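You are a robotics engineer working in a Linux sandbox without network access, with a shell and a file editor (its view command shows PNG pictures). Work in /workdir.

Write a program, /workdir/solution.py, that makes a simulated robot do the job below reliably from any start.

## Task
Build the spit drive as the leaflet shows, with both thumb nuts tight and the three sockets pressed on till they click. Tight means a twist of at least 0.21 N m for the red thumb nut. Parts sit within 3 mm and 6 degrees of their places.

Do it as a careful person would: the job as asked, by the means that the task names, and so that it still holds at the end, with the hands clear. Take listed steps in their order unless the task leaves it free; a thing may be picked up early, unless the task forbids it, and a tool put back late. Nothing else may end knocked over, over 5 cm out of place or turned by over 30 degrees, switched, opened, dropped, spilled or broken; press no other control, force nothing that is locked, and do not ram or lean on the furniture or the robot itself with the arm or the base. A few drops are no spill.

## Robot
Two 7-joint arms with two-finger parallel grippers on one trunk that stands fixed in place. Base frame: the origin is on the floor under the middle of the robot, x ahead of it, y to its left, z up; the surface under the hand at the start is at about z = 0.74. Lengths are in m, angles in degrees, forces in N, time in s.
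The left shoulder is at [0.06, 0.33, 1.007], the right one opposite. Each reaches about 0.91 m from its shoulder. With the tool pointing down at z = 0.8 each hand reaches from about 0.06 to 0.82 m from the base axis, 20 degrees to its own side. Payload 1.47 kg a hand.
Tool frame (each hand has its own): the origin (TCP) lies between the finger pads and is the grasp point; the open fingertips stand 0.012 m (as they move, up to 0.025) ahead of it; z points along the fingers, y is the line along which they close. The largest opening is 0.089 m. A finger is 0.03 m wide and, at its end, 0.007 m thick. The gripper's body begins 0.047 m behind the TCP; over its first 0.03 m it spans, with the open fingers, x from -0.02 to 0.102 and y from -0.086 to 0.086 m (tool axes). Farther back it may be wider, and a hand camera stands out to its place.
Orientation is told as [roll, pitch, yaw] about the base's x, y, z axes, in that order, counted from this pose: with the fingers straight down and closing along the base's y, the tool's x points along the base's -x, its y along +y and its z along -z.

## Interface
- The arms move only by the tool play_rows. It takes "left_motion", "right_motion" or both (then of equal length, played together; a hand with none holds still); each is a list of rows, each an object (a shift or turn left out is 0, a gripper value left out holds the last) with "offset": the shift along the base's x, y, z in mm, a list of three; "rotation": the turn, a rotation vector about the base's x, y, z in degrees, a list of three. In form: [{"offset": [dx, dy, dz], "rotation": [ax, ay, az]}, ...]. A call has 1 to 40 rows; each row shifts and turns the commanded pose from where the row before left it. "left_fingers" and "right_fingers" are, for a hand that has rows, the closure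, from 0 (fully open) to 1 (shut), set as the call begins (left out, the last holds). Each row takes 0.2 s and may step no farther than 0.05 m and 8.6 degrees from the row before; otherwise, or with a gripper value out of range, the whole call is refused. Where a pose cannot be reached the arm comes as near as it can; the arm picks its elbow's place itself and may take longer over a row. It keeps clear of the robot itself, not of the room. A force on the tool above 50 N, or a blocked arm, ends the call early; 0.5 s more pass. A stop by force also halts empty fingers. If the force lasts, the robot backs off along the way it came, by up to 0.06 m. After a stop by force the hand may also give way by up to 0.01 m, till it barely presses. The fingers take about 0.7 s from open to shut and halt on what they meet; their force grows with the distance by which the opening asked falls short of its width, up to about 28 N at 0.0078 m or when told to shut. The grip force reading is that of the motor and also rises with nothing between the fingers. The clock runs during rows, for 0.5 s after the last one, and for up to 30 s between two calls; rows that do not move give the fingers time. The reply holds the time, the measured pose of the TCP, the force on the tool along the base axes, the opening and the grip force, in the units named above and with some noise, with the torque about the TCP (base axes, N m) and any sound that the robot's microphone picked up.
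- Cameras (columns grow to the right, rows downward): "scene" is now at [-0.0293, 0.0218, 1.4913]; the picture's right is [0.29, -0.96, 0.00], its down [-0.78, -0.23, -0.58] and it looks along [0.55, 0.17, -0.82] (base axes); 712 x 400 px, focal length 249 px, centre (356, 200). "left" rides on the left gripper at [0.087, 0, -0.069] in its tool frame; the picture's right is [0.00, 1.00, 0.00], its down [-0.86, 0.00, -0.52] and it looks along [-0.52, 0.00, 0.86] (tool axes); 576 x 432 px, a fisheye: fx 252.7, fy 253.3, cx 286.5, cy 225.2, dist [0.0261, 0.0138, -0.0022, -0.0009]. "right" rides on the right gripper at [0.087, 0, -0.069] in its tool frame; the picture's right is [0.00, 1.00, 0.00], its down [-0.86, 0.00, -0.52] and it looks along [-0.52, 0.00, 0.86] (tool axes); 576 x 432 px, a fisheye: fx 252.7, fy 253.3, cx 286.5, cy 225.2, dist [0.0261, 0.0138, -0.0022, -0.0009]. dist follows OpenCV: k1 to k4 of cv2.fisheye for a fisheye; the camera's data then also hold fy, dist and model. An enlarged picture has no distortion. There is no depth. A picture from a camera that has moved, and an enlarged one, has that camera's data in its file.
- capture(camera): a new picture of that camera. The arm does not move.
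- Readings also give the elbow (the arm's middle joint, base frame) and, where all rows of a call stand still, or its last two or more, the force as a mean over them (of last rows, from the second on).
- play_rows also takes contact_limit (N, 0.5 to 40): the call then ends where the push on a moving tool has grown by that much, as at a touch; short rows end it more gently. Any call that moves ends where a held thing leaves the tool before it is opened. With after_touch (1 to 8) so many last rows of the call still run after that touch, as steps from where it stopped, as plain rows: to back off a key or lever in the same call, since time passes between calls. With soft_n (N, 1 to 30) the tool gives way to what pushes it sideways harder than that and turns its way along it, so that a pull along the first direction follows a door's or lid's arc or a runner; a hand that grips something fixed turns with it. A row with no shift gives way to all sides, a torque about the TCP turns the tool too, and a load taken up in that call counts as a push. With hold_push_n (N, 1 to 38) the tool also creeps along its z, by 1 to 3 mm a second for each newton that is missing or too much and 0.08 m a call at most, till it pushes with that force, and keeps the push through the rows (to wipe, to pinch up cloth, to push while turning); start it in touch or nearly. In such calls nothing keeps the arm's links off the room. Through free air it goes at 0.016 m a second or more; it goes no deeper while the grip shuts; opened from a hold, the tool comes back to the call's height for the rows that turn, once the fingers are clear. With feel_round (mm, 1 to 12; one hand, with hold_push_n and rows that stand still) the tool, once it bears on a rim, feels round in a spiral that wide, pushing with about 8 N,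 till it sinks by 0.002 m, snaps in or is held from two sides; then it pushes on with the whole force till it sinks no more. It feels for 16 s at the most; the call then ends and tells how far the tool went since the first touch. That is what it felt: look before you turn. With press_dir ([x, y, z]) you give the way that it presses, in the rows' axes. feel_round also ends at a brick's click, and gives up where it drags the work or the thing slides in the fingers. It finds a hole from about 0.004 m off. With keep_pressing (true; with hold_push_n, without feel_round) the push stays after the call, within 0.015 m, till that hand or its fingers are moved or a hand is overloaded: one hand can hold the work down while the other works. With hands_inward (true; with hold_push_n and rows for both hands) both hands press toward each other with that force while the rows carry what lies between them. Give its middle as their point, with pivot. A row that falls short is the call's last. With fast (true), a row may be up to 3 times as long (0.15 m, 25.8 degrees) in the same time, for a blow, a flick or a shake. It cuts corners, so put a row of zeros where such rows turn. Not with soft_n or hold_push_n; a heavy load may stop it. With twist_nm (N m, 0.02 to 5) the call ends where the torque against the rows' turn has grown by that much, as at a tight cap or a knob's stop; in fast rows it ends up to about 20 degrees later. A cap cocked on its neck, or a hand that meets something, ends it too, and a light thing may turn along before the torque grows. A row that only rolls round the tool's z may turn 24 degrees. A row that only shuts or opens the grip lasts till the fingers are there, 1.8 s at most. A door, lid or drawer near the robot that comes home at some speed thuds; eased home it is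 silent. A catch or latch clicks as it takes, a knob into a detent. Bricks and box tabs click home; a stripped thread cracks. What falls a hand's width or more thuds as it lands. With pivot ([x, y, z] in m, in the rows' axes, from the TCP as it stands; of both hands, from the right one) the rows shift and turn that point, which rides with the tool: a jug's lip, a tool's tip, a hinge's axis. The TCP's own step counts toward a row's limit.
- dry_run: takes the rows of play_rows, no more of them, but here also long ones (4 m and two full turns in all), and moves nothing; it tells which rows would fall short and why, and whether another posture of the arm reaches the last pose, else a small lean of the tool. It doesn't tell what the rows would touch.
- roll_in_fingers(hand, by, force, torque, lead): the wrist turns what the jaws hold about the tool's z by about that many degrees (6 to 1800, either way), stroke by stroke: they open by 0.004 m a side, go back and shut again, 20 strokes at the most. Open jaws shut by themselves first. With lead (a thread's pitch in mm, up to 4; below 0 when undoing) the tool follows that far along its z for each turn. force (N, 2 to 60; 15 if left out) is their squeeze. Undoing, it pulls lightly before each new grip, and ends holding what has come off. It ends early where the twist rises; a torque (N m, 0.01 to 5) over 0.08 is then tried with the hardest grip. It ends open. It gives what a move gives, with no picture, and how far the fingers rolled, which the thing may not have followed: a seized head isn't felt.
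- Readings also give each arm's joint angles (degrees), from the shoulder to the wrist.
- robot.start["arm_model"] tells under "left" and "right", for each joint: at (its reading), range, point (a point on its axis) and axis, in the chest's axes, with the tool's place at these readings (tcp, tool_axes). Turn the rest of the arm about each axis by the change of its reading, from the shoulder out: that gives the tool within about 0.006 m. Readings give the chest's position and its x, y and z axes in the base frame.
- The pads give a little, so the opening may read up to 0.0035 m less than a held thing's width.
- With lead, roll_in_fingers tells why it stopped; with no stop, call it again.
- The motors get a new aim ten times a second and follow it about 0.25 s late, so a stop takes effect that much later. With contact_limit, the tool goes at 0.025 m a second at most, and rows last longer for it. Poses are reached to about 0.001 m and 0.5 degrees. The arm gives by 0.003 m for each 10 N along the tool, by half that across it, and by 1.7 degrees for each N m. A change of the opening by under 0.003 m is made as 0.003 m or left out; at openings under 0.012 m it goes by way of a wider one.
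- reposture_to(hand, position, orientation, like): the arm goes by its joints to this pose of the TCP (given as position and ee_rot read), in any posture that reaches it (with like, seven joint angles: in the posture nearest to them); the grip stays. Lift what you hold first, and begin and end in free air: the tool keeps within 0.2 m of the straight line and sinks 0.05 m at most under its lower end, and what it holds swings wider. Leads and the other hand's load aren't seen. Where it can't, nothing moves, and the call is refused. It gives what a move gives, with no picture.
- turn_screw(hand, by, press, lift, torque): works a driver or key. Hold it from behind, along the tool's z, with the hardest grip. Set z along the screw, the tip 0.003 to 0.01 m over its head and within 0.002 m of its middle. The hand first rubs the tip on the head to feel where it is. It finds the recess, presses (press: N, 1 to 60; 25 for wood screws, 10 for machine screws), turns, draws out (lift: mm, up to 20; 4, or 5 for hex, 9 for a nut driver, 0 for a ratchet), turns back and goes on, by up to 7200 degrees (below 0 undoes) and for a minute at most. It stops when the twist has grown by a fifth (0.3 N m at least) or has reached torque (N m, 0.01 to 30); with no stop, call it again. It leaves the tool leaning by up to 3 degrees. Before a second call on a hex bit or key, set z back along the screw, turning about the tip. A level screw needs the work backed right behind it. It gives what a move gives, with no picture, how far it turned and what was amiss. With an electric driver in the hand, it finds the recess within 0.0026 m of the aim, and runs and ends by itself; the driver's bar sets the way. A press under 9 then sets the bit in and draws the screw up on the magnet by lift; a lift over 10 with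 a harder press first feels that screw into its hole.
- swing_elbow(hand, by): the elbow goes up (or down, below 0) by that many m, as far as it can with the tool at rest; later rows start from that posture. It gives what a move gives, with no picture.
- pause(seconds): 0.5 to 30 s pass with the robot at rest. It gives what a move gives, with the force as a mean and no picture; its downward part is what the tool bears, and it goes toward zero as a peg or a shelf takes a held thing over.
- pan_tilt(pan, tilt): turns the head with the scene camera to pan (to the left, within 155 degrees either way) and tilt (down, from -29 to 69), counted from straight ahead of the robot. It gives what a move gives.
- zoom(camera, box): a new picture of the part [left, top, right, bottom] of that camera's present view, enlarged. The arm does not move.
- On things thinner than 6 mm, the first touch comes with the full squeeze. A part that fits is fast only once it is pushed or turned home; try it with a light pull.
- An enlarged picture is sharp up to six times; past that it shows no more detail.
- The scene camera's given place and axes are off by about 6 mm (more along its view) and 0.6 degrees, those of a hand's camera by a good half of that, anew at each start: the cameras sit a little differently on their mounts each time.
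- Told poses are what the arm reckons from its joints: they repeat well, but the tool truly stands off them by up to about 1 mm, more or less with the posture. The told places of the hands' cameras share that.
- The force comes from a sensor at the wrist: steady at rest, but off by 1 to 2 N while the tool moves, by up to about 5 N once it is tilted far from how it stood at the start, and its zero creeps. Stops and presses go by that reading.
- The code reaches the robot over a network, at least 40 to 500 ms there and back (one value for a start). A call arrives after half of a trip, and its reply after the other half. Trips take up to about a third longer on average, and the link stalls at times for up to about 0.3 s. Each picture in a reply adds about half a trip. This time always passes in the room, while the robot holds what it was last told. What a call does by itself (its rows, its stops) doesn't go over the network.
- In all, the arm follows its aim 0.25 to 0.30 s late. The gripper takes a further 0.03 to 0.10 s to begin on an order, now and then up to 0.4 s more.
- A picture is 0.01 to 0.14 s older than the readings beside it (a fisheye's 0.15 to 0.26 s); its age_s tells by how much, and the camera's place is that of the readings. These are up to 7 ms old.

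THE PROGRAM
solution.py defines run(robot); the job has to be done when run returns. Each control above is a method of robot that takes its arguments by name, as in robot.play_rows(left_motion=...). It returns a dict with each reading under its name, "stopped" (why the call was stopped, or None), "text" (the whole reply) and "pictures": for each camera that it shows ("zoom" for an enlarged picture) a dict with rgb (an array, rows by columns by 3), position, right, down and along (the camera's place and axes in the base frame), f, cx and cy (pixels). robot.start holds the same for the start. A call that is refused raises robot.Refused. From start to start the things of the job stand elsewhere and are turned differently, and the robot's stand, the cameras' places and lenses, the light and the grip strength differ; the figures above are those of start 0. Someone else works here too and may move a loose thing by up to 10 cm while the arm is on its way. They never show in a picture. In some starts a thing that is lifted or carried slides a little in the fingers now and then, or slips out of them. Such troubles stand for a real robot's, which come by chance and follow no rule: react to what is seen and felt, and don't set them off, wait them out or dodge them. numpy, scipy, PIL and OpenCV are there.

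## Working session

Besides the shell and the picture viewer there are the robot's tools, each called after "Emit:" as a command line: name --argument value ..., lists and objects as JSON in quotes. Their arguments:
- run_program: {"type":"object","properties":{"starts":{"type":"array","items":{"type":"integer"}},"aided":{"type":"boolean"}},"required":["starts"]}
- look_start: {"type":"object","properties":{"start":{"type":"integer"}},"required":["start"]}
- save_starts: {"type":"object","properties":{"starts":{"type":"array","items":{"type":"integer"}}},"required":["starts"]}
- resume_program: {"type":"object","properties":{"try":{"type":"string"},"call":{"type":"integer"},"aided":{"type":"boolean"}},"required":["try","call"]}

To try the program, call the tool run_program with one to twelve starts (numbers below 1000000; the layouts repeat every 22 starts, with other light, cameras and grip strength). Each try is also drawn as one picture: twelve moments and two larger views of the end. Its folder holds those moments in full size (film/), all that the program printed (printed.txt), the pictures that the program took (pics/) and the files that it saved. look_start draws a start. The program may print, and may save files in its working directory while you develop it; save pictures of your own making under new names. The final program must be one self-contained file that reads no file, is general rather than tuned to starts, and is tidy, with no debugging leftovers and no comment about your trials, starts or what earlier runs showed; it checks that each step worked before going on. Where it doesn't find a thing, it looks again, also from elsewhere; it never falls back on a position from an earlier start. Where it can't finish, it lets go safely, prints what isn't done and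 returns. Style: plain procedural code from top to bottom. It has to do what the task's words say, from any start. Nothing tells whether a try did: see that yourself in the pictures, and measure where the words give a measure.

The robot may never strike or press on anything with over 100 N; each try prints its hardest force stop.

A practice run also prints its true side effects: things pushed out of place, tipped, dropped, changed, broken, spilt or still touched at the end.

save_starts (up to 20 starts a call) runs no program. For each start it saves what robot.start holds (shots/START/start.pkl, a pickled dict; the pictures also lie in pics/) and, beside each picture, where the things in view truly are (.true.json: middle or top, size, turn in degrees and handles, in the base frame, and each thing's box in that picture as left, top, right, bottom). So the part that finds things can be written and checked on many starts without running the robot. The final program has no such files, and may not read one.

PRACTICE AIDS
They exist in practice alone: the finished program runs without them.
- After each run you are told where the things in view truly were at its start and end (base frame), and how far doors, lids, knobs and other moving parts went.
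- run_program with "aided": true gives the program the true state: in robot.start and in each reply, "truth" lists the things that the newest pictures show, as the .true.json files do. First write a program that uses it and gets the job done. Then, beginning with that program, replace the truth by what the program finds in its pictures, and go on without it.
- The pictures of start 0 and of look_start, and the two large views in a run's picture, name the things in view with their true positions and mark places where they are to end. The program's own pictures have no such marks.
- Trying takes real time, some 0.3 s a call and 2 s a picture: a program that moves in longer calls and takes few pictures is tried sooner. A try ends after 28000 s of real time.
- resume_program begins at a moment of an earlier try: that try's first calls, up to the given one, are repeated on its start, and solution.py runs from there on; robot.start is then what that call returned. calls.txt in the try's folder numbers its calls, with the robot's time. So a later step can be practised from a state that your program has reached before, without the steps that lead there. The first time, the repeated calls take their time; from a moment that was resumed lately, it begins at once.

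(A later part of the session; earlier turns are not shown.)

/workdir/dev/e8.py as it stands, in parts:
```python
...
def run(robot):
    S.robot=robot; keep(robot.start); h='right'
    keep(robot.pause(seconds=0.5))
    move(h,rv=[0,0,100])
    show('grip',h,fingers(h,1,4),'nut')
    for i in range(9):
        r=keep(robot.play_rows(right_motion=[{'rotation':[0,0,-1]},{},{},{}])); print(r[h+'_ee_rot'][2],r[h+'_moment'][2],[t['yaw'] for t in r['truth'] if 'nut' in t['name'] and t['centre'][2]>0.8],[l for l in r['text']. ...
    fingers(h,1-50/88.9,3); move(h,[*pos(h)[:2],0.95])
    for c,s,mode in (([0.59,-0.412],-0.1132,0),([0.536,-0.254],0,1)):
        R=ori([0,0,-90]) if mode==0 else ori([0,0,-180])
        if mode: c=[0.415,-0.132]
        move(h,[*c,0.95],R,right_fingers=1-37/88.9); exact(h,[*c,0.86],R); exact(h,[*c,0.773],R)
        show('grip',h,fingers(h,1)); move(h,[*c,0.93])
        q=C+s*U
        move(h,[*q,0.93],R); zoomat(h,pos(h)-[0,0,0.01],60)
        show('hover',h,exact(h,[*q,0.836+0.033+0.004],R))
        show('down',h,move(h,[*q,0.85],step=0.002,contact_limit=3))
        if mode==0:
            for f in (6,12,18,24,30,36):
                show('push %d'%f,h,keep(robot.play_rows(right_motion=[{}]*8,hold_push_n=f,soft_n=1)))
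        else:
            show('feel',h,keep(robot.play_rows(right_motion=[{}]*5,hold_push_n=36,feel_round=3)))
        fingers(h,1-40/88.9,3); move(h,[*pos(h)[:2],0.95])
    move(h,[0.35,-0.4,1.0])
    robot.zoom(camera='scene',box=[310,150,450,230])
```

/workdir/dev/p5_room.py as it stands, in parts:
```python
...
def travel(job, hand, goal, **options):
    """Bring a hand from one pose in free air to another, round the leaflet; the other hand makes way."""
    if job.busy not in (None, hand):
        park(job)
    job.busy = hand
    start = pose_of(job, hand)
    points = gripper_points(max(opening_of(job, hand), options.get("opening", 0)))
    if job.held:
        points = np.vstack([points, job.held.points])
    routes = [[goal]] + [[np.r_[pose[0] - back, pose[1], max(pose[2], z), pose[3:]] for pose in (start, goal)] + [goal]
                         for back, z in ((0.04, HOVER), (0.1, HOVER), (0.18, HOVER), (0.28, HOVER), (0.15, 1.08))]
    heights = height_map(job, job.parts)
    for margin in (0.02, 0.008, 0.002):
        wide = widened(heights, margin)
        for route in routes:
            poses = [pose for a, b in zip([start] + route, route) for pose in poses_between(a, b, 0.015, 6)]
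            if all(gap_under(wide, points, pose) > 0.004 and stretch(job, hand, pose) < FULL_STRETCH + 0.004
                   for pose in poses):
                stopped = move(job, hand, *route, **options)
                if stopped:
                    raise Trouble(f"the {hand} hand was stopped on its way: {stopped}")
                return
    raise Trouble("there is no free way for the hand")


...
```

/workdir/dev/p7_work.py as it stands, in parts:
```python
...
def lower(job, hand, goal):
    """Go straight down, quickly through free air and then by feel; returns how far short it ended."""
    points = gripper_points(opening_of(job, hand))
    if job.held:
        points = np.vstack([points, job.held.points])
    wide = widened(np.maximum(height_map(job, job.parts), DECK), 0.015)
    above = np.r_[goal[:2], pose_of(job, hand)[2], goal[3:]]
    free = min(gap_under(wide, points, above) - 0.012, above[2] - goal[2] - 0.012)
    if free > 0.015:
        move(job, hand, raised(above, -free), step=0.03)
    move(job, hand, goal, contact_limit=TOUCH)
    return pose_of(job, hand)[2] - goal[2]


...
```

```bash
cd /workdir; f() { sed -n "/^#$2 /,/^#$3 /p" runs/$1/log.txt | grep -v "  parts" | sed 's/J \[[^]]*\]//; s/  */ /g; s/right_fingers/fg/; s/left_fingers/fg/; s/contact_limit/cl/; s/stopped: //; s/the force on the tool changed by as much as was asked.*/TOUCH/' | cut -c1-250; }; f 016_start18 412 428; echo; f 016_start12 288 320; echo;  f 016_start6 190 210
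```

```text
#412 1090s . play l 1 {} [675.7 273.6 910.1 17.9 30.1] F [0.2, -1.9, -1.0] w 0.03 
#413 1092s . play l 1 {'cl': 5} [676. 273.7 875.5 18. 30. ] F [0.1, -1.5, -0.9] w 0.03 
#414 1094s . play l 1 {'cl': 5} [675.9 273.4 870.5 18. 30. ] F [-1.1, -0.6, 1.7] w 0.03 
#414 1094s touch -0.70
#415 1096s . play l 5 {'hold_push_n': 20, 'soft_n': 2} [676.1 273.1 867.1 17.9 30.3] F [-2.8, 0.7, 17.2] w 0.03 
#416 1098s . play l 5 {'hold_push_n': 30, 'soft_n': 2} [675.6 273.4 865.6 17.8 31. ] F [-2.2, -1.0, 27.8] w 0.03 
#416 1098s snap False -5.60
#417 1100s . play l 1 {'fg': 0.58} [675.6 273.4 865.5 17.7 31. ] F [0.0, -1.9, -0.7] w 0.04 
#418 1101s . play l 4 {} [669. 275.4 887. 17.7 29.6] F [0.2, -1.6, -1.0] w 0.04 
#419 1101s seat socket [0.2 0. 4.4] -0.07 0.87
#420 1107s . play l 20 {'fg': 1.0} [676.1 273.1 910.1 -5.3 0. ] F [0.5, -1.7, -0.7] w 0.00 
#421 1110s . play l 1 {'cl': 5} [677. 273. 885.4 -5.3 0. ] F [0.9, -1.7, -0.1] w 0.00 ['stopped in row 1 (left hand): TOUCH
#422 1112s . play l 5 {'hold_push_n': 30} [677.5 273.3 881. -5.2 -0.4] F [-1.2, -1.8, 1.9] w 0.00 ['heard: snap', 'stopped in row 5 (left hand): the force on the tool passed its limit at 50 N (the readings are from after the ']
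#423 1113s . play l 3 {} [678.2 272.9 910.4 -5.2 -0.5] F [0.0, -1.6, -0.2] w 0.00 
#424 1115s . play l 3 {'fg': 0.33} [675.9 273.5 909.6 -5.2 -0.1] F [0.4, -1.7, -0.8] w 0.06 
#425 1115s seat socket [ 0.3 -0.4 -0.2] -0.71 0.94
#425 1115s == move_part socket 0
#426 1120s . play l 15 {'fg': 0.33} [ 466.4 -176.5 909.1 -50.8 0.1] F [0.2, -1.6, -0.7] w 0.06 
#427 1120s plan socket 3 left [ 0.466 -0.178 0.773 -49.076 0. ] [ 0.676 0.16 0.867 -12.068 0. ] 1.50 
#428 1123s . play l 1 {'fg': 0.58} [ 466.8 -177.2 910. -49.2 -0.2] F [0.3, -1.5, -0.7] w 0.04 

#288 780s grip socket [-1.322 1.181 -0.166] -0.72 -0.90 0.74
#289 782s . play r 1 {} [624.6 123.6 910.2 -11.3 29.9] F [0.0, -0.2, -0.4] w 0.03 
#290 784s . play r 1 {'cl': 5} [625.4 123.7 875.3 -11.2 30.4] F [0.0, -0.1, -0.3] w 0.03 
#291 785s . play r 1 {'cl': 5} [625.4 123.7 875.5 -11.3 29.9] F [0.0, -0.2, -0.3] w 0.03 
#292 786s . play r 1 {'cl': 5} [625.4 124.8 872.5 -11.2 29.9] F [0.0, -0.1, 0.1] w 0.03 ['stopped in row 1 (right hand): TOUCH
#292 786s touch 1.40
#293 788s . play r 5 {'hold_push_n': 8, 'soft_n': 1} [625.4 124.9 872.5 -11.1 30.3] F [-0.2, -0.1, 7.7] w 0.03 
#293 788s soft 1.40
#294 799s . play r 5 {'hold_push_n': 8, 'feel_round': 4} [627.6 122.3 866.5 -11.3 29.1] F [-2.0, -0.8, 1.9] w 0.03 ['stopped in row 5 (right hand): it sank and bears again, or is held from two sides; the commanded pose is now t']
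#294 799s feel -4.60
#295 800s . play r 5 {'hold_push_n': 20, 'soft_n': 2} [627.6 121.9 865.7 -11. 29.3] F [-2.5, -1.7, 17.9] w 0.03 
#296 802s . play r 5 {'hold_push_n': 30, 'soft_n': 2} [627.3 122.1 861.3 -11. 29.7] F [-2.7, -1.9, 27.8] w 0.03 ['heard: snap']
#296 802s snap True -9.80
#297 804s . play r 1 {'fg': 0.58} [627. 121.9 861.3 -11. 29.7] F [-0.1, -0.3, -0.1] w 0.04 
#298 805s . play r 4 {} [623.7 118.7 885.2 -11. 29. ] F [0.1, -0.3, -0.2] w 0.04 
#299 805s seat socket [ 0.9 -0.6 1.4] 0.91 0.91
#299 805s == move_part socket 0
#300 810s . play r 19 {'fg': 0.33} [ 510.5 -392.5 909.9 -3.6 -0.3] F [-0.1, -0.2, -0.1] w 0.06 
#301 810s plan socket 3 right [ 0.51 -0.392 0.773 -2.651 0. ] [ 0.625 0.011 0.867 -5.966 0. ] 3.21 
#302 813s . play r 1 {'fg': 0.58} [ 510.6 -391. 909.6 -3.1 0.2] F [0.0, 0.0, 0.0] w 0.04 
#303 814s . play r 3 {} [ 509.6 -392.4 826.3 -2.5 -0.1] F [0.0, -0.3, 0.0] w 0.04 
#304 817s . play r 2 {'cl': 5} [ 510.1 -392.7 773.3 -2.5 -0.1] F [0.1, 0.1, 0.0] w 0.04 
#305 818s . play r 1 {'fg': 1.0} [ 510. -392.5 773.2 -2.5 -0.1] F [0.0, 0.1, 0.3] w 0.03 
#306 820s . play r 7 {} [ 510.7 -392.8 910.4 -2.5 -0. ] F [0.1, -0.2, -0.3] w 0.03 
#307 824s . play r 13 {} [625.7 10.4 909.8 -5.9 -0.1] F [0.0, -0.1, -0.4] w 0.03 
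#308 824s grip socket [-2.171 0.956 -1.125] 4.31 0.36 0.86
#309 826s . play r 1 {} [626.4 10.8 911. -10.4 0.2] F [0.0, 0.2, -0.3] w 0.03 
#310 828s . play r 1 {'cl': 5} [626.7 10. 872.4 -9.9 0.3] F [0.0, 0.0, -0.3] w 0.03 
#311 829s . play r 1 {'cl': 5} [626.7 11.7 868.8 -10.3 0.2] F [-0.6, -0.7, 2.7] w 0.03 
#311 829s touch 0.06
#312 830s . play r 5 {'hold_push_n': 20, 'soft_n': 2} [626.7 11.9 868.5 -10.4 0.5] F [-1.3, -2.8, 19.0] w 0.03 
#313 832s . play r 5 {'hold_push_n': 30, 'soft_n': 2} [626.7 12.2 867.4 -10.5 0.8] F [-0.6, -1.7, 29.2] w 0.03 
#313 832s snap False -1.34
#314 834s . play r 1 {'fg': 0.58} [627.5 12.1 867.1 -10.5 0.8] F [-0.1, -0.3, -0.1] w 0.04 
#315 835s . play r 4 {} [624.6 9.4 889.1 -10. 0.1] F [0.0, 0.1, -0.2] w 0.04 
#316 835s seat socket [ 1.1 -2.2 6.6] -1.01 0.40
#316 835s PRINT the socket did not stay on its post; trying again
#317 836s . play r 1 {'fg': 0.5} [624.6 9.4 889.2 -9.9 0.1] F [-0.1, 0.0, -0.1] w 0.04 
#318 838s . play r 3 {} [624.8 9.4 910.3 -10.2 0.2] F [-0.1, 0.1, -0.4] w 0.04 
#318 838s == move_part socket 50
#319 843s . play r 18 {} [ 251. -558.6 1050.4 -20. -0.2] F [0.1, -0.1, -0.1] w 0.04 
#329 858s . play r 11 {'fg': 0.33} [ 531.2 -470.2 909.8 -31.5 0.3] F [-0.1, 0.1, 0.0] w 0.06 
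#330 858s plan socket 3 right [ 0.553 -0.486 0.773 24.617 0. ] [ 0.625 0.011 0.867 84.034 0. ] 4.65 
#331 862s . play r 8 {'fg': 0.58} [ 552.9 -487.5 910.6 24.8 -0.1] F [-0.2, 0.1, 0.1] w 0.04 
#332 863s . play r 3 {} [ 552.8 -485. 825.9 24.7 0. ] F [-0.1, 0.2, 0.0] w 0.04 
#333 866s . play r 2 {'cl': 5} [ 552.3 -486.2 772.9 24.4 0. ] F [-0.2, 0.0, 0.0] w 0.04 
#334 866s . play r 1 {'cl': 5} [ 553.2 -485.2 772.9 24.4 0. ] F [-0.2, 0.0, 0.0] w 0.04 
#335 867s . play r 1 {'cl': 5} [ 552.4 -486.1 773.1 24.9 -0. ] F [-0.2, -0.1, 0.0] w 0.04 
#336 868s . play r 1 {'cl': 5} [ 553.7 -485.8 773.2 24.4 0. ] F [-0.2, 0.0, 0.0] w 0.04 
#337 869s . play r 1 {'fg': 1.0} [ 553.7 -485.8 773.2 24.4 0. ] F [-0.2, 0.2, 0.1] w 0.03 
#338 871s . play r 7 {} [ 553.4 -485.4 910.3 24.4 -0.1] F [-0.1, 0.0, -0.2] w 0.03 
#339 875s . play r 15 {} [625.1 10.3 909.9 84.1 0.3] F [-0.1, -0.5, -0.5] w 0.03 
#340 875s grip socket [-0.562 0.056 -1.181] 5.02 0.00 0.78
#341 877s . play r 1 {} [625.2 10.7 909.4 79.8 0. ] F [-0.3, 0.1, -0.5] w 0.03 
#342 879s . play r 1 {'cl': 5} [625.1 10.7 899.1 79.4 0.3] F [-0.1, 0.1, -0.2] w 0.03 ['stopped in row 1 (right hand): TOUCH
#342 879s touch 31.50
#343 880s . play r 3 {} [625.7 10.3 909.9 79.4 -0.2] F [-0.1, 0.0, -0.4] w 0.03 
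#344 880s grip socket [-0.782 0.056 -1.18 ] -0.36 0.54 0.83
#345 882s . play r 1 {} [625.3 11.5 909.7 79.4 0.5] F [-0.1, -0.1, -0.3] w 0.03 
#346 884s . play r 1 {'cl': 5} [625. 12. 897.5 79. 0.1] F [-0.2, 0.0, -0.3] w 0.03 ['stopped in row 1 (right hand): TOUCH
#346 884s touch 29.90
#347 885s . play r 3 {} [624.7 11.7 909.9 79. 0.1] F [-0.1, -0.2, -0.4] w 0.03 
#348 885s grip socket [-0.99 -0.225 -0.956] 0.18 0.36 0.82
#349 887s . play r 1 {} [626.2 9.6 910.8 79. 0.1] F [-0.1, 0.0, -0.2] w 0.03 
#350 889s . play r 1 {'cl': 5} [625.1 11.8 895.9 79. 0.1] F [-0.1, 0.2, 0.1] w 0.03 ['stopped in row 1 (right hand): TOUCH
#350 889s touch 28.30
#351 890s . play r 3 {} [625.9 11.1 910.4 79. 0.1] F [-0.3, 0.1, -0.3] w 0.03 
#351 890s PRINT the socket does not go down over its post; trying again
#352 893s . play r 5 {} [ 719.7 -137.7 909.6 79. -0.1] F [0.0, 0.0, -0.4] w 0.03 
#353 894s . play r 3 {} [ 719.7 -139. 835.4 79.1 0.1] F [-0.2, -0.1, -0.2] w 0.03 
#354 898s . play r 2 {'cl': 5} [ 720.9 -139.2 772.9 79.1 0. ] F [-0.6, 0.1, 0.8] w 0.03 ['stopped in row 2 (right hand): TOUCH
#355 899s . play r 1 {'fg': 0.58} [ 720.9 -139.2 772.8 79.1 0. ] F [-0.2, -0.1, 0.1] w 0.04 
#356 901s . play r 7 {} [ 720.8 -139.2 909.7 79. -0. ] F [-0.1, 0.2, -0.2] w 0.04 
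#356 901s == move_part socket -50
#357 905s . play r 15 {'fg': 0.33} [ 720.7 -140.4 909.8 -18.1 -0.1] F [-0.1, 0.0, -0.1] w 0.06 
#358 905s plan socket 3 right [ 0.721 -0.139 0.773 -17.761 0. ] [ 0.625 0.011 0.867 -17.966 0. ] 7.63 
#359 907s . play r 1 {'fg': 0.58} [ 721.1 -139.5 909.7 -17.5 -0. ] F [-0.3, 0.0, 0.0] w 0.04 
#360 908s . play r 3 {} [ 721.4 -138.9 826.7 -17.5 -0. ] F [-0.3, -0.1, -0.1] w 0.04 
#361 911s . play r 2 {'cl': 5} [ 721.2 -139.9 772.4 -18. -0.1] F [0.0, -0.1, 0.1] w 0.04 
#362 912s . play r 1 {'cl': 5} [ 721.5 -139.7 773.8 -18. 0. ] F [-0.2, -0.1, 0.1] w 0.04 
#363 913s . play r 1 {'fg': 1.0} [ 721.5 -139.7 773.8 -18. 0. ] F [0.0, -0.1, 0.1] w 0.03 
#364 915s . play r 7 {} [ 721.2 -139.8 909.5 -17.9 -0. ] F [-0.2, 0.0, -0.3] w 0.03 
#365 917s . play r 7 {} [625.4 10.6 910. -17.9 -0. ] F [-0.2, 0.2, -0.2] w 0.03 
#366 917s grip socket [-1.609 1.35 -1.687] -0.54 0.36 0.82
#367 919s . play r 1 {} [626.2 10.2 910.1 -17.9 0.1] F [-0.1, -0.1, -0.3] w 0.03 
#368 921s . play r 1 {'cl': 5} [626.6 10. 896.6 -17.4 0.6] F [0.0, 0.1, 0.1] w 0.03 ['stopped in row 1 (right hand): TOUCH
#368 921s touch 26.71
#369 922s . play r 3 {} [626.7 9.7 909.6 -17.4 0.6] F [-0.1, 0.0, -0.4] w 0.03 
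#370 922s grip socket [0.298 1.238 0.338] 0.36 -0.18 0.81
#371 924s . play r 1 {} [627.8 8.7 910.5 -18.2 0. ] F [0.1, -0.2, -0.3] w 0.03 
#372 926s . play r 1 {'cl': 5} [626.3 10.4 896.4 -18.1 0.6] F [-0.3, -0.1, 0.4] w 0.03 ['stopped in row 1 (right hand): TOUCH
#372 926s touch 26.51
#373 927s . play r 3 {} [627.3 10. 910.1 -18.1 0.6] F [0.0, 0.1, -0.4] w 0.03 
#374 927s grip socket [0.073 1.125 0.45 ] 0.00 -0.18 0.81
#375 929s . play r 1 {} [626.1 9.8 910.2 -18.1 0.2] F [-0.4, 0.4, -0.1] w 0.03 
#376 931s . play r 1 {'cl': 5} [626.5 10.3 896.1 -18.1 0.1] F [0.3, 0.1, -0.1] w 0.03 ['stopped in row 1 (right hand): TOUCH
#376 931s touch 26.21
#377 932s . play r 3 {} [627. 8.8 910.1 -18.1 0.1] F [0.0, 0.1, -0.2] w 0.03 
#377 932s PRINT the socket does not go down over its post; trying again
#378 934s . play r 3 {} [520.8 20.7 909.9 -18. 0.4] F [-0.3, 0.1, -0.1] w 0.03 
#379 935s . play r 3 {} [521.8 20.2 837.7 -18.1 0.5] F [-0.1, 0.2, 0.0] w 0.03 
#380 938s . play r 2 {'cl': 5} [522. 20. 793.6 -18.1 0.9] F [-0.1, 0.2, 0.4] w 0.03 ['stopped in row 2 (right hand): TOUCH
#381 939s . play r 1 {'fg': 0.58} [522.3 19.7 794.5 -18.3 0.6] F [0.1, -0.2, 1.8] w 0.04 
#382 941s . play r 6 {} [522.4 19.4 909.9 -18.2 0.3] F [0.0, 0.1, -0.1] w 0.04 
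#382 941s == move_part socket 100
#383 946s . play r 21 {'fg': 0.33} [519.9 21.4 909.5 131.9 0.2] F [-0.3, 0.1, -0.1] w 0.06 
#384 946s plan socket 3 right [ 0.527 0.022 0.773 133.735 0. ] [ 0.625 0.011 0.867 150.034 0. ] 2.42 
#385 948s . play r 1 {'fg': 0.58} [527.4 22. 909.6 133.8 -0.3] F [-0.2, 0.3, 0.0] w 0.04 
#386 949s . play r 3 {} [526.5 21.6 827. 133.7 0.1] F [0.2, 0.0, -0.1] w 0.04 
#387 952s . play r 2 {'cl': 5} [527. 22. 772.1 133.8 0.1] F [0.0, 0.0, 0.2] w 0.04 
#388 953s . play r 1 {'fg': 1.0} [527. 22.1 772.4 133.8 0.1] F [0.0, 0.2, 0.4] w 0.03 
#389 955s . play r 7 {} [526.9 22.5 910. 133.8 0.2] F [-0.2, 0.1, -0.5] w 0.03 
#390 957s . play r 5 {} [624.7 10.7 910.2 149.9 0. ] F [0.0, 0.1, -0.3] w 0.03 
#391 957s grip socket [-1.344 -1.012 -1.293] -0.18 0.54 0.85
#392 959s . play r 1 {} [625.8 9.8 909.8 150.4 0. ] F [-0.2, 0.2, -0.3] w 0.03 
#393 961s . play r 1 {'cl': 5} [624.9 11.5 894.5 150.4 0. ] F [-0.2, 0.1, 0.4] w 0.03 ['stopped in row 1 (right hand): TOUCH
#393 961s touch 27.70
#394 962s . play r 3 {} [624.7 11.2 909.8 150.4 0. ] F [-0.1, 0.0, -0.5] w 0.03 
#395 962s grip socket [-1.344 -1.069 -1.405] 0.00 0.54 0.85
#396 964s . play r 1 {} [625.1 10.4 910.1 150.3 0.6] F [0.3, 0.0, -0.3] w 0.03 
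#397 965s . play r 1 {'cl': 5} [624.5 10.5 894.1 150.4 0.5] F [-0.1, 0.0, 0.8] w 0.03 ['stopped in row 1 (right hand): TOUCH
#397 965s touch 25.88
#398 967s . play r 3 {} [623.7 10.7 910.4 150.4 0.5] F [-0.1, 0.2, -0.3] w 0.03 
#399 967s grip socket [ 0.135 -1.012 -0.056] 0.54 0.36 0.84
#400 969s . play r 1 {} [625.7 9.7 910.1 149.4 0.5] F [-0.1, 0.1, -0.4] w 0.03 
#401 970s . play r 1 {'cl': 5} [624.5 12.1 894. 149.4 0.5] F [0.1, 0.4, 0.1] w 0.03 ['stopped in row 1 (right hand): TOUCH
#401 970s touch 25.78
#402 971s . play r 3 {} [624.9 10.9 904.9 149.4 0.5] F [0.0, 0.1, -0.6] w 0.03 
#402 971s PRINT the socket does not go down over its post; trying again
#403 973s . play r 3 {} [624.4 10.1 910.1 149.4 0.5] F [-0.1, 0.1, -0.5] w 0.03 
#404 974s . play r 4 {} [519.3 -98.8 910.3 149.5 0.6] F [-0.4, 0.1, -0.5] w 0.03 
#405 976s . play r 3 {} [519.1 -98.8 835.4 149.4 0.6] F [-0.2, 0.1, -0.3] w 0.03 
#406 979s . play r 2 {'cl': 5} [ 519.5 -100. 772.5 149.4 0.5] F [-0.1, 0.0, 0.5] w 0.03 ['stopped in row 2 (right hand): TOUCH
#407 980s . play r 1 {'fg': 0.58} [ 519.5 -100. 772.5 149.4 0.5] F [-0.1, 0.1, 0.1] w 0.04 
#408 982s . play r 7 {} [519.2 -99.8 910.1 149.4 0.5] F [0.1, 0.0, -0.2] w 0.04 
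#408 982s == move_part socket -100
#409 989s . play r 30 {'fg': 0.33} [519.9 -99.8 910.3 -72.5 0.2] F [-0.1, 0.1, -0.3] w 0.06 
#410 989s plan socket 3 right [ 0.521 -0.1 0.773 -72. 0. ] [ 0.625 0.011 0.867 -71.966 0. ] 0.83 
#411 991s . play r 1 {'fg': 0.58} [ 520.4 -100.2 909.3 -71.9 -0.2] F [0.1, 0.2, -0.3] w 0.04 
#412 993s . play r 3 {} [ 520.6 -100.1 826.7 -72. -0.1] F [0.1, -0.1, -0.1] w 0.04 
#413 996s . play r 2 {'cl': 5} [520.4 -99.8 772.6 -72. -0.1] F [0.0, 0.3, -0.2] w 0.04 
#414 996s . play r 1 {'fg': 1.0} [520.5 -99.9 772.7 -72. -0.1] F [0.1, 0.3, 0.0] w 0.03 
#415 998s . play r 7 {} [520.9 -99.8 910.3 -72. -0.1] F [0.0, 0.1, -0.6] w 0.03 
#416 1001s . play r 6 {} [625.7 10.3 909.5 -72.1 0.1] F [-0.1, 0.0, -0.3] w 0.03 
#417 1001s grip socket [-2.323 0.506 -1.125] -0.36 0.18 0.81
#418 1003s . play r 1 {} [625.1 9.5 910.6 -71.5 0.4] F [0.0, 0.1, -0.5] w 0.03 
#419 1005s . play r 1 {'cl': 5} [626.2 8.8 894. -71.5 0.1] F [-0.1, 0.2, 0.4] w 0.03 ['stopped in row 1 (right hand): TOUCH
#419 1005s touch 25.77
#420 1006s . play r 3 {} [625.3 8.8 909.9 -71.5 0.1] F [-0.1, -0.1, -0.6] w 0.03 
#421 1006s grip socket [-0.017 0.675 0.169] -0.36 0.18 0.83
#422 1008s . play r 1 {} [626.1 8.5 909.7 -71.6 0.5] F [-0.1, 0.3, -0.6] w 0.03 
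#423 1010s . play r 1 {'cl': 5} [625.6 8.8 893.8 -71. 0.3] F [-0.2, 0.4, 0.7] w 0.03 ['stopped in row 1 (right hand): TOUCH
#423 1010s touch 25.57
#424 1011s . play r 3 {} [625.6 9. 910.2 -71. 0.3] F [0.1, -0.1, -0.3] w 0.03 
#425 1011s grip socket [0.394 0.619 0.169] 0.36 0.00 0.82
#426 1013s . play r 1 {} [626.4 7.4 910.5 -71.6 0.2] F [-0.4, 0.3, 0.1] w 0.03 
#427 1015s . play r 1 {'cl': 5} [625.8 7.8 893.8 -71.5 0.4] F [-0.1, 0.1, 0.3] w 0.03 ['stopped in row 1 (right hand): TOUCH
#427 1015s touch 25.57
#428 1016s . play r 3 {} [625.9 8.2 910.2 -71.6 0. ] F [-0.1, 0.3, -0.5] w 0.03 
#428 1016s PRINT the socket does not go down over its post; trying again
#429 1018s . play r 4 {} [ 521. -101.8 910.4 -71.6 0.5] F [0.0, 0.2, -0.4] w 0.03 
#430 1019s . play r 3 {} [ 520.2 -102.3 835.2 -71.6 0.6] F [-0.1, 0.1, -0.2] w 0.03 
#431 1022s . play r 2 {'cl': 5} [ 521. -101. 772.3 -71.6 0.2] F [0.0, 0.2, 0.7] w 0.03 ['stopped in row 2 (right hand): TOUCH
#432 1023s . play r 1 {'fg': 0.58} [ 521. -101. 772.3 -71.6 0.2] F [0.1, 0.0, 0.0] w 0.04 
#433 1025s . play r 7 {} [ 520.8 -101. 910.4 -71.6 -0.2] F [0.0, 0.2, -0.4] w 0.04 
#433 1025s == move_part socket 0
#434 1029s . play r 15 {'fg': 0.33} [ 520.5 -100.1 910.2 30.1 0.2] F [0.1, 0.2, -0.1] w 0.06 
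#435 1029s plan socket 3 right [ 0.522 -0.1 0.773 29.761 0. ] [ 0.625 0.011 0.867 30.034 0. ] 0.82 
#436 1032s . play r 1 {'fg': 0.58} [521.9 -99.8 910. 29.5 0.2] F [-0.1, 0.0, -0.1] w 0.04 
#437 1033s . play r 3 {} [ 521.9 -100. 826.3 30. -0.1] F [0.2, 0.1, -0.2] w 0.04 
#438 1036s . play r 2 {'cl': 5} [521.1 -99.4 772.7 30. -0.1] F [0.1, 0.0, 0.0] w 0.04 
#439 1036s . play r 1 {'cl': 5} [ 522. -100.1 772.7 29.5 -0.1] F [0.0, -0.1, -0.1] w 0.04 
#440 1037s . play r 1 {'cl': 5} [ 522. -100. 772.8 29.5 -0.1] F [-0.1, 0.0, -0.1] w 0.04 
#441 1038s . play r 1 {'cl': 5} [521.2 -99.7 772.7 30. 0.6] F [0.2, -0.1, 0.0] w 0.04 
#442 1039s . play r 1 {'fg': 1.0} [521.2 -99.7 772.8 30. 0.6] F [0.0, 0.0, -0.2] w 0.03 
#443 1041s . play r 7 {} [ 521. -100.5 910. 30. 0.3] F [-0.1, 0.2, -0.3] w 0.03 
#444 1043s . play r 6 {} [625.3 11.1 909.8 30.1 -0.1] F [0.0, 0.1, -0.2] w 0.03 
#445 1043s grip socket [-1.603 0.9 -1.178] 0.18 0.90 0.80
#446 1045s . play r 1 {} [625.1 10.7 910.9 30.1 0.8] F [-0.2, 0.0, -0.2] w 0.03 
#447 1046s . play r 1 {'cl': 5} [624.7 11. 894.1 30.1 0.8] F [0.0, 0.2, 0.4] w 0.03 ['stopped in row 1 (right hand): TOUCH
#447 1046s touch 26.90
#448 1048s . play r 3 {} [625.1 10.6 910.1 30.1 0.8] F [-0.2, 0.1, -0.3] w 0.03 
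#449 1048s grip socket [-1.913 1.069 -1.519] 0.18 0.00 0.78
#450 1050s . play r 1 {} [625.7 11.3 909.9 30.1 0.8] F [0.0, 0.2, -0.4] w 0.03 
#451 1051s . play r 1 {'cl': 5} [626.3 11.1 894. 29.8 0.9] F [-0.3, 0.1, 0.4] w 0.03 ['stopped in row 1 (right hand): TOUCH
#451 1051s touch 25.28
#452 1052s . play r 3 {} [626.3 11.8 910. 29.8 0.4] F [0.0, 0.1, -0.4] w 0.03 
#453 1052s grip socket [0.231 1.125 0.057] 0.18 0.54 0.80
#454 1054s . play r 1 {} [627. 11.2 909.6 29.8 0.9] F [-0.1, 0.0, -0.4] w 0.03 
#455 1056s . play r 1 {'cl': 5} [626.5 11. 893.7 29.8 0.9] F [-0.4, -0.1, 0.6] w 0.03 ['stopped in row 1 (right hand): TOUCH
#455 1056s touch 24.98
#456 1057s . play r 3 {} [626.5 11.4 910.2 29.8 0.9] F [-0.2, -0.1, -0.3] w 0.03 
#456 1057s PRINT the socket does not go down over its post; trying again
#457 1059s . play r 3 {} [521. -0.3 909.7 29.7 1.1] F [-0.1, -0.1, -0.4] w 0.03 
#458 1060s . play r 3 {} [521. 2. 836.5 29.8 0.8] F [-0.2, 0.1, -0.3] w 0.03 
#459 1064s . play r 2 {'cl': 5} [522.5 1.6 772.5 29.8 0.8] F [-0.2, 0.1, 0.5] w 0.03 ['stopped in row 2 (right hand): TOUCH
#460 1065s . play r 1 {'fg': 0.58} [522. 0.6 772.6 29.8 0.8] F [-0.1, 0.3, 0.2] w 0.04 
#461 1067s . play r 7 {} [522.1 0.8 910.7 29.8 0.5] F [0.0, 0.3, -0.1] w 0.04 
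#461 1067s == move_part socket 50
#462 1069s . play r 9 {'fg': 0.33} [521.2 1.2 909.2 84.1 0.2] F [0.0, 0.1, -0.1] w 0.06 
#463 1069s plan socket 3 right [ 0.522 0.002 0.773 83.043 0. ] [ 0.625 0.011 0.867 84.034 0. ] 0.94 
#464 1072s . play r 1 {'fg': 0.58} [522.7 2.5 909.8 83. -0.3] F [-0.2, 0.2, -0.2] w 0.04 
#465 1073s . play r 3 {} [521.2 2.1 826.5 83. -0.1] F [-0.4, 0.1, -0.1] w 0.04 
#466 1076s . play r 2 {'cl': 5} [522.2 2.6 773.2 83.1 0.2] F [-0.1, 0.3, 0.0] w 0.04 
#467 1077s . play r 1 {'fg': 1.0} [522.3 2.5 773.1 83. 0.2] F [-0.1, 0.3, 0.0] w 0.03 
#468 1079s . play r 7 {} [522.6 2.8 910.2 83. 0.2] F [-0.1, 0.3, -0.4] w 0.03 
#469 1080s . play r 5 {} [625. 10.8 909.9 84. -0.1] F [-0.4, 0.0, -0.2] w 0.03 
#470 1080s grip socket [-2.132 0.056 -2.249] 1.08 0.54 0.83
#471 1082s . play r 1 {} [625.6 12. 909.9 83. 0.6] F [-0.1, 0.1, -0.2] w 0.03 
#472 1084s . play r 1 {'cl': 5} [625.1 12.8 894.1 83.1 0.4] F [-0.4, 0.2, 0.7] w 0.03 ['stopped in row 1 (right hand): TOUCH
#472 1084s touch 24.33
#473 1085s . play r 3 {} [625.3 12.3 909.8 83. 0.6] F [-0.3, 0.1, -0.4] w 0.03 
#474 1085s grip socket [ 0.754 -0.225 0.619] 0.18 0.36 0.77
#475 1087s . play r 1 {} [625.2 12.6 910.5 82.6 0.4] F [-0.3, 0.1, -0.2] w 0.03 
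#476 1089s . play r 1 {'cl': 5} [624.9 13. 894. 82.5 0.4] F [-0.2, 0.5, 0.4] w 0.03 ['stopped in row 1 (right hand): TOUCH
#476 1089s touch 24.23
#477 1090s . play r 3 {} [626.5 11.7 910.3 82.5 0.5] F [-0.2, 0.0, -0.5] w 0.03 
#478 1090s grip socket [ 0.462 -0.056 0.735] 0.36 1.08 0.78
#479 1092s . play r 1 {} [624.3 14. 909.9 82.6 0.3] F [0.0, 0.0, -0.3] w 0.03 
#480 1094s . play r 1 {'cl': 5} [624.2 14.1 894.2 82.5 0.3] F [-0.5, 0.3, 0.5] w 0.03 ['stopped in row 1 (right hand): TOUCH
#480 1094s touch 24.43
#481 1096s . play r 3 {} [624.4 12.6 909.8 82.5 0.5] F [-0.1, 0.2, -0.3] w 0.03 
#481 1096s PRINT the socket does not go down over its post; trying again
#482 1098s . play r 5 {} [ 720.5 -136.4 909.9 82.6 0.3] F [-0.7, 0.8, 0.2] w 0.03 
#483 1099s . play r 3 {} [ 720.3 -138.1 837.1 82.5 0.3] F [-0.1, 0.4, 0.0] w 0.03 
#484 1102s . play r 2 {'cl': 5} [ 719.9 -137.7 772.8 82.5 0.5] F [-0.1, 0.2, 0.6] w 0.03 ['stopped in row 2 (right hand): TOUCH
#485 1104s . play r 1 {'fg': 0.58} [ 720.1 -138.8 772.6 82.5 0.5] F [-0.2, 0.2, 0.1] w 0.04 
#486 1106s . play r 7 {} [ 720.5 -138.7 911.3 82.6 0.8] F [-0.3, 0.1, -0.1] w 0.04 
#486 1106s == move_part socket -50
#487 1110s . play r 15 {'fg': 0.33} [ 719.2 -139.9 909.2 -18.2 0. ] F [-0.4, 0.2, 0.0] w 0.06 
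#488 1110s plan socket 3 right [ 0.721 -0.137 0.773 -18.239 0. ] [ 0.625 0.011 0.867 -17.966 0. ] 7.57 
#489 1112s . play r 1 {'fg': 0.58} [ 721.1 -137.8 910.4 -18.1 -0.1] F [-0.2, 0.2, 0.0] w 0.04 
#490 1114s . play r 3 {} [ 720.2 -137.6 826.6 -18.1 0.1] F [-0.3, 0.0, -0.2] w 0.04 
#491 1116s . play r 2 {'cl': 5} [ 720.5 -137.3 772. -18.5 -0.1] F [-0.2, 0.1, 0.0] w 0.04 
#492 1117s . play r 1 {'cl': 5} [ 720.8 -136.7 773.5 -18. -0.2] F [-0.3, 0.1, -0.1] w 0.04 
#493 1118s . play r 1 {'cl': 5} [ 720.9 -138.4 772.3 -18.5 -0.1] F [-0.1, 0.2, 0.0] w 0.04 
#494 1119s . play r 1 {'cl': 5} [ 720.1 -137.5 774. -18. 0.4] F [-0.2, 0.1, -0.2] w 0.04 
#495 1120s . play r 1 {'fg': 1.0} [ 720.6 -137. 773.5 -18. 0.2] F [-0.2, 0.4, -0.1] w 0.03 
#496 1122s . play r 7 {} [ 720.7 -136.7 910.5 -18. 0.1] F [-0.1, 0.5, -0.1] w 0.03 
#497 1124s . play r 7 {} [625.3 10.5 909.3 -18.1 0. ] F [-0.4, 0.1, -0.2] w 0.03 
#498 1124s grip socket [-2.002 0.9 -1.8 ] 0.18 0.36 0.82
#499 1126s . play r 1 {} [626.3 9.9 910.2 -18.1 0.4] F [-0.3, 0.2, -0.2] w 0.03 
#500 1128s . play r 1 {'cl': 5} [626.5 9.7 895. -17.6 0.4] F [-0.3, 0.3, 0.2] w 0.03 ['stopped in row 1 (right hand): TOUCH
#500 1128s touch 25.29
#501 1129s . play r 3 {} [627. 10. 910.3 -17.6 0.4] F [-0.3, 0.1, -0.4] w 0.03 
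#502 1129s grip socket [ 0.017 1.069 -0.281] -0.18 -0.18 0.81
#503 1131s . play r 1 {} [627.1 10. 910.1 -17.7 0.4] F [-0.4, 0.2, -0.3] w 0.03 
#504 1132s . play r 1 {'cl': 5} [626. 10.9 895.1 -18.1 0.4] F [-0.2, 0.3, 0.1] w 0.03 ['stopped in row 1 (right hand): TOUCH
#504 1132s touch 25.39
#505 1134s . play r 3 {} [626.3 10.6 910.2 -18.1 0.4] F [-0.5, 0.3, -0.6] w 0.03 
#506 1134s grip socket [-0.113 1.35 -0.338] -0.36 0.00 0.81
#507 1136s . play r 1 {} [627.1 10.1 909.9 -17.4 0.4] F [-0.4, 0.4, -0.3] w 0.03 
#508 1137s . play r 1 {'cl': 5} [625.9 10. 895. -17.4 0.4] F [-0.2, 0.3, 0.3] w 0.03 ['stopped in row 1 (right hand): TOUCH
#508 1137s touch 25.29
#509 1139s . play r 3 {} [626.6 10.3 909.5 -17.4 0.4] F [-0.4, 0.3, -0.4] w 0.03 
#509 1139s PRINT the socket does not go down over its post; trying again
#510 1140s . play r 3 {} [521.2 -0.8 910.1 -17.4 0.3] F [-0.2, 0.2, -0.4] w 0.03 
#511 1141s . play r 3 {} [521.3 -0.6 838.1 -17.3 0.3] F [-0.6, 0.6, 0.4] w 0.03 
#512 1145s . play r 2 {'cl': 5} [521.6 -0.2 774. -17.3 0.3] F [-0.5, 0.3, 0.7] w 0.03 ['stopped in row 2 (right hand): TOUCH
#513 1146s . play r 1 {'fg': 0.58} [521.8 -0.2 774. -17.3 0.1] F [-0.3, 0.2, 0.0] w 0.04 
#514 1148s . play r 7 {} [522.1 -0.6 910.5 -17.3 0.3] F [-0.2, 0.4, -0.2] w 0.04 
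#514 1148s == move_part socket 100
#515 1153s . play r 21 {'fg': 0.33} [520. 1.2 909.8 131.9 0.1] F [-0.3, 0.1, -0.2] w 0.06 
#516 1153s plan socket 3 right [ 0.521 0.001 0.773 133.196 0. ] [ 0.625 0.011 0.867 132.034 0. ] 0.82 
#517 1155s . play r 1 {'fg': 0.58} [522. 1.1 909.7 133.4 -0.1] F [-0.4, 0.1, 0.1] w 0.04 
#518 1156s . play r 3 {} [521. 1.1 826.1 133.5 0. ] F [-0.5, 0.1, 0.1] w 0.04 
#519 1159s . play r 2 {'cl': 5} [521.2 -0.1 773.6 132.9 0. ] F [-0.3, 0.2, -0.1] w 0.04 
#520 1160s . play r 1 {'cl': 5} [521.7 0.8 773.3 133. 0. ] F [-0.4, 0.2, 0.0] w 0.04 
#521 1161s . play r 1 {'fg': 1.0} [521.8 0.6 772.8 133. 0. ] F [-0.3, 0.1, 0.3] w 0.03 
#522 1163s . play r 7 {} [522. 0.8 909.8 132.9 -0. ] F [-0.4, 0.4, -0.5] w 0.03 
#523 1164s . play r 5 {} [625.7 10.6 910.3 132.5 0. ] F [-0.4, 0.2, -0.3] w 0.03 
#524 1164s grip socket [-1.086 -0.956 -1.575] -0.18 0.18 0.83
#525 1166s . play r 1 {} [624.6 11.2 910.3 132. 0. ] F [-0.4, 0.2, -0.3] w 0.03 
#526 1168s . play r 1 {'cl': 5} [625.1 10.4 893.7 132. 0. ] F [-0.2, 0.3, 0.3] w 0.03 ['stopped in row 1 (right hand): TOUCH
#526 1168s touch 26.50
#527 1169s . play r 3 {} [624.9 10.4 909.7 132. 0. ] F [-0.3, 0.2, -0.6] w 0.03 
#528 1169s grip socket [-1.384 -1.181 -1.293] 0.00 0.36 0.82
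#529 1171s . play r 1 {} [624.7 11.8 910.7 132. 0. ] F [-0.2, 0.4, -0.6] w 0.03 
#530 1173s . play r 1 {'cl': 5} [624.3 11.1 893.7 132. 0.6] F [-0.5, 0.1, 0.3] w 0.03 ['stopped in row 1 (right hand): TOUCH
#530 1173s touch 25.20
#531 1174s . play r 3 {} [624.4 10.7 909.6 132. 0.5] F [-0.5, 0.3, -0.4] w 0.03 
#532 1174s grip socket [ 0.152 -1.35 -0.112] 0.36 0.18 0.77
#533 1176s . play r 1 {} [624.2 11.2 910.6 131.5 0.5] F [-0.3, 0.4, -0.6] w 0.03 
#534 1178s . play r 1 {'cl': 5} [624.5 12.5 893.6 131.5 0.5] F [-0.6, 0.2, 0.4] w 0.03 ['stopped in row 1 (right hand): TOUCH
#534 1178s touch 25.10
#535 1179s . play r 3 {} [624.6 12. 909.6 131.5 0.5] F [-0.3, 0.2, -0.6] w 0.03 
#535 1179s PRINT the socket does not go down over its post; trying again
#536 1181s . play r 5 {} [ 719.5 -139.7 910. 131.6 0. ] F [0.2, -0.2, -0.5] w 0.03 
#537 1182s . play r 3 {} [ 719.4 -140.1 836.3 131.5 0.6] F [-0.3, 0.2, -0.4] w 0.03 
#538 1186s . play r 2 {'cl': 5} [ 720.2 -139.1 772.5 131.6 0.4] F [-0.2, 0.5, 0.1] w 0.03 ['stopped in row 2 (right hand): TOUCH
#539 1187s . play r 1 {'fg': 0.58} [ 719.4 -138.6 772.8 131.6 0.4] F [-0.3, 0.2, 0.0] w 0.04 
#540 1189s . play r 7 {} [ 719.7 -137.7 909.8 131.6 0.4] F [-0.1, 0.4, -0.3] w 0.04 
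#540 1189s == move_part socket -100
#541 1194s . play r 23 {'fg': 0.33} [ 721.9 -140.7 909.9 -36. -0.2] F [-0.2, 0.0, -0.1] w 0.06 
#542 1194s plan socket 3 right [ 0.721 -0.138 0.773 -35.761 0. ] [ 0.625 0.011 0.867 -35.966 0. ] 11.52 
#543 1197s . play r 1 {'fg': 0.58} [ 721.1 -138.6 910.1 -35.9 0.3] F [-0.4, 0.3, -0.3] w 0.04 
#544 1198s . play r 3 {} [ 720.6 -137.8 826. -35.9 -0.2] F [0.0, 0.0, -0.3] w 0.04 
#545 1201s . play r 2 {'cl': 5} [ 722.1 -138.6 772.6 -35.4 -0.2] F [-0.3, 0.0, 0.2] w 0.04 
#546 1202s . play r 1 {'cl': 5} [ 721.3 -138.4 772.8 -36. 0.4] F [-0.2, 0.0, 0.0] w 0.04 
#547 1202s . play r 1 {'cl': 5} [ 721.3 -137.9 773.1 -35.9 -0.2] F [-0.3, 0.2, -0.2] w 0.04 
#548 1203s . play r 1 {'cl': 5} [ 721.3 -138.1 773. -35.4 -0.2] F [-0.1, 0.2, 0.0] w 0.04 
#549 1204s . play r 1 {'fg': 1.0} [ 721.4 -138.1 773. -35.4 -0.2] F [-0.2, 0.1, -0.1] w 0.03 
#550 1206s . play r 7 {} [ 721.3 -138.4 910.4 -35.5 -0.1] F [-0.2, 0.3, -0.2] w 0.03 
#551 1208s . play r 7 {} [625.1 10.2 910.1 -36. 0. ] F [-0.3, 0.0, -0.2] w 0.03 
#552 1208s grip socket [-1.688 1.181 -1.631] -1.08 0.00 0.79
#553 1210s . play r 1 {} [626.3 9.4 909.7 -34.8 0. ] F [-0.1, 0.2, -0.2] w 0.03 
#554 1212s . play r 1 {'cl': 5} [625.9 10. 893.8 -34.2 -0. ] F [-0.4, 0.4, 0.3] w 0.03 ['stopped in row 1 (right hand): TOUCH
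#554 1212s touch 24.77
#555 1214s . play r 3 {} [626.7 9.5 909.8 -34.3 0. ] F [-0.2, 0.1, -0.1] w 0.03 
#556 1214s grip socket [-0.354 0.956 0.394] 0.36 0.18 0.79
#557 1216s . play r 1 {} [626.4 9.7 910.1 -35. 0. ] F [-0.4, 0.1, -0.5] w 0.03 
#558 1217s . play r 1 {'cl': 5} [625.7 10.2 893.9 -35. 0. ] F [-0.1, 0.3, 0.4] w 0.03 ['stopped in row 1 (right hand): TOUCH
#558 1217s touch 24.87
#559 1218s . play r 3 {} [626.5 9. 906.8 -35. 0.1] F [-0.2, 0.2, -0.3] w 0.03 
#560 1218s grip socket [-0.281 1.125 0.337] -0.18 0.00 0.80
#561 1220s . play r 1 {} [627.3 8.7 908.8 -35. 0. ] F [-0.3, 0.4, -0.2] w 0.03 
#562 1222s . play r 1 {'cl': 5} [626.2 8.6 893.5 -35. 0. ] F [-0.8, 0.0, 0.8] w 0.03 ['stopped in row 1 (right hand): TOUCH
#562 1222s touch 24.47
#563 1223s . play r 3 {} [626.4 9. 910.3 -35. 0. ] F [-0.5, 0.1, -0.2] w 0.03 
#563 1223s EXC Traceback (most recent call last):
 File "solution.py", line 1272, in run
 try: _run(robot)
 ~~~~^^^^^^^
 File "solution.py", line 1221, in run
 assemble(job)
 ~~~~~~~~^^^^^
 File "solution.py", line 1180, in assemble
 move_part(job, next_step(job), (0, 50, -50, 100, -100)[failed % 5])
 ~~~~~~~~~^^^^^^^^^^^^^^^^^^^^^^^^^^^^^^^^^^^^^^^^^^^^^^^^^^^^^^^^^^
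 File "solution.py", line 1264, in move_part
 return _move_part(job, kind, turn)
 File "solution.py", line 1136, in move_part
 put_on(job, hand, post, plan.put[3])
 ~~~~~~^^^^^^^^^^^^^^^^^^^^^^^^^^^^^^
 File "solution.py", line 1099, in put_on
 raise Trouble(f"the {kind} does not go down over its post")
<run_path>.Trouble: the socket does not go down over its post

#563 1223s END real 1409.33

#190 314s . play l 1 {} [674.3 60.2 909.7 -90.1 0.1] F [0.2, 0.0, -2.9] w 0.04 
#191 316s . play l 2 {'cl': 5} [674.6 60.8 862.8 -90.1 -0. ] F [0.3, 0.1, -2.8] w 0.04 
#192 318s . play l 1 {'cl': 5} [675.3 60.2 843.9 -90.1 0. ] F [0.0, 0.4, -1.9] w 0.04 ['stopped in row 1 (left hand): TOUCH
#192 318s touch 7.70
#193 320s . play l 5 {'hold_push_n': 8, 'soft_n': 1} [675.2 60.2 843.9 -90.1 -0. ] F [-1.5, 1.7, 5.7] w 0.04 
#193 320s soft 7.70
#194 321s . play l 4 {} [673.8 60.9 905.1 -89.7 -0.4] F [0.2, 0.0, -2.5] w 0.04 
#195 321s grip bar [ 0.616 -0.469 -0.562] 0.00 0.29 0.59
#196 323s . play l 1 {} [674.7 60.6 909.8 -90.2 0.1] F [0.2, 0.4, -3.3] w 0.04 
#197 326s . play l 2 {'cl': 5} [674.2 60.2 862.6 -90.1 0.1] F [0.3, -0.1, -2.9] w 0.04 
#198 327s . play l 1 {'cl': 5} [675. 60.1 844. -90.2 0.1] F [-0.3, 0.6, -1.7] w 0.04 ['stopped in row 1 (left hand): TOUCH
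#198 327s touch 7.80
#199 329s . play l 5 {'hold_push_n': 8, 'soft_n': 1} [675.2 60.1 844. -90.2 0.1] F [-1.1, 0.2, 5.5] w 0.04 
#199 329s soft 7.80
#200 330s . play l 4 {} [673.9 61.1 904. -90.1 0.1] F [0.1, 0.2, -3.0] w 0.04 
#201 330s grip bar [0.603 0.094 0.094] 0.00 -0.29 0.61
#202 332s . play l 1 {} [675.2 60. 910.5 -90.2 0.1] F [0.3, 0.4, -3.3] w 0.04 
#203 335s . play l 2 {'cl': 5} [674.2 60.8 863. -90.1 -0. ] F [0.0, 0.2, -2.9] w 0.04 
#204 337s . play l 1 {'cl': 5} [674.6 60.5 835.8 -90.1 0. ] F [-0.6, 1.3, 0.4] w 0.04 
#204 337s touch -0.40
#205 338s . play l 1 {'fg': 0.44} [674.7 60.3 834.3 -90.1 0. ] F [0.0, 0.4, -0.1] w 0.05 
#206 339s . play l 5 {} [674.6 60.2 910. -90.1 -0. ] F [0.0, 0.0, -0.1] w 0.05 
#207 339s seat bar [ 0.2 -0.3 1.1] -0.25 0.78
#207 339s == move_part thumb nut 0
#208 349s . play l 17 {} [ 249.2 560.7 1049.6 20.2 0.1] F [0.3, 0.1, -0.1] w 0.05 
#209 354s . play r 21 {'fg': 0.33} [760.6 -22.2 909. 12. 18.1] F [0.1, 0.2, 0.2] w 0.06 
```

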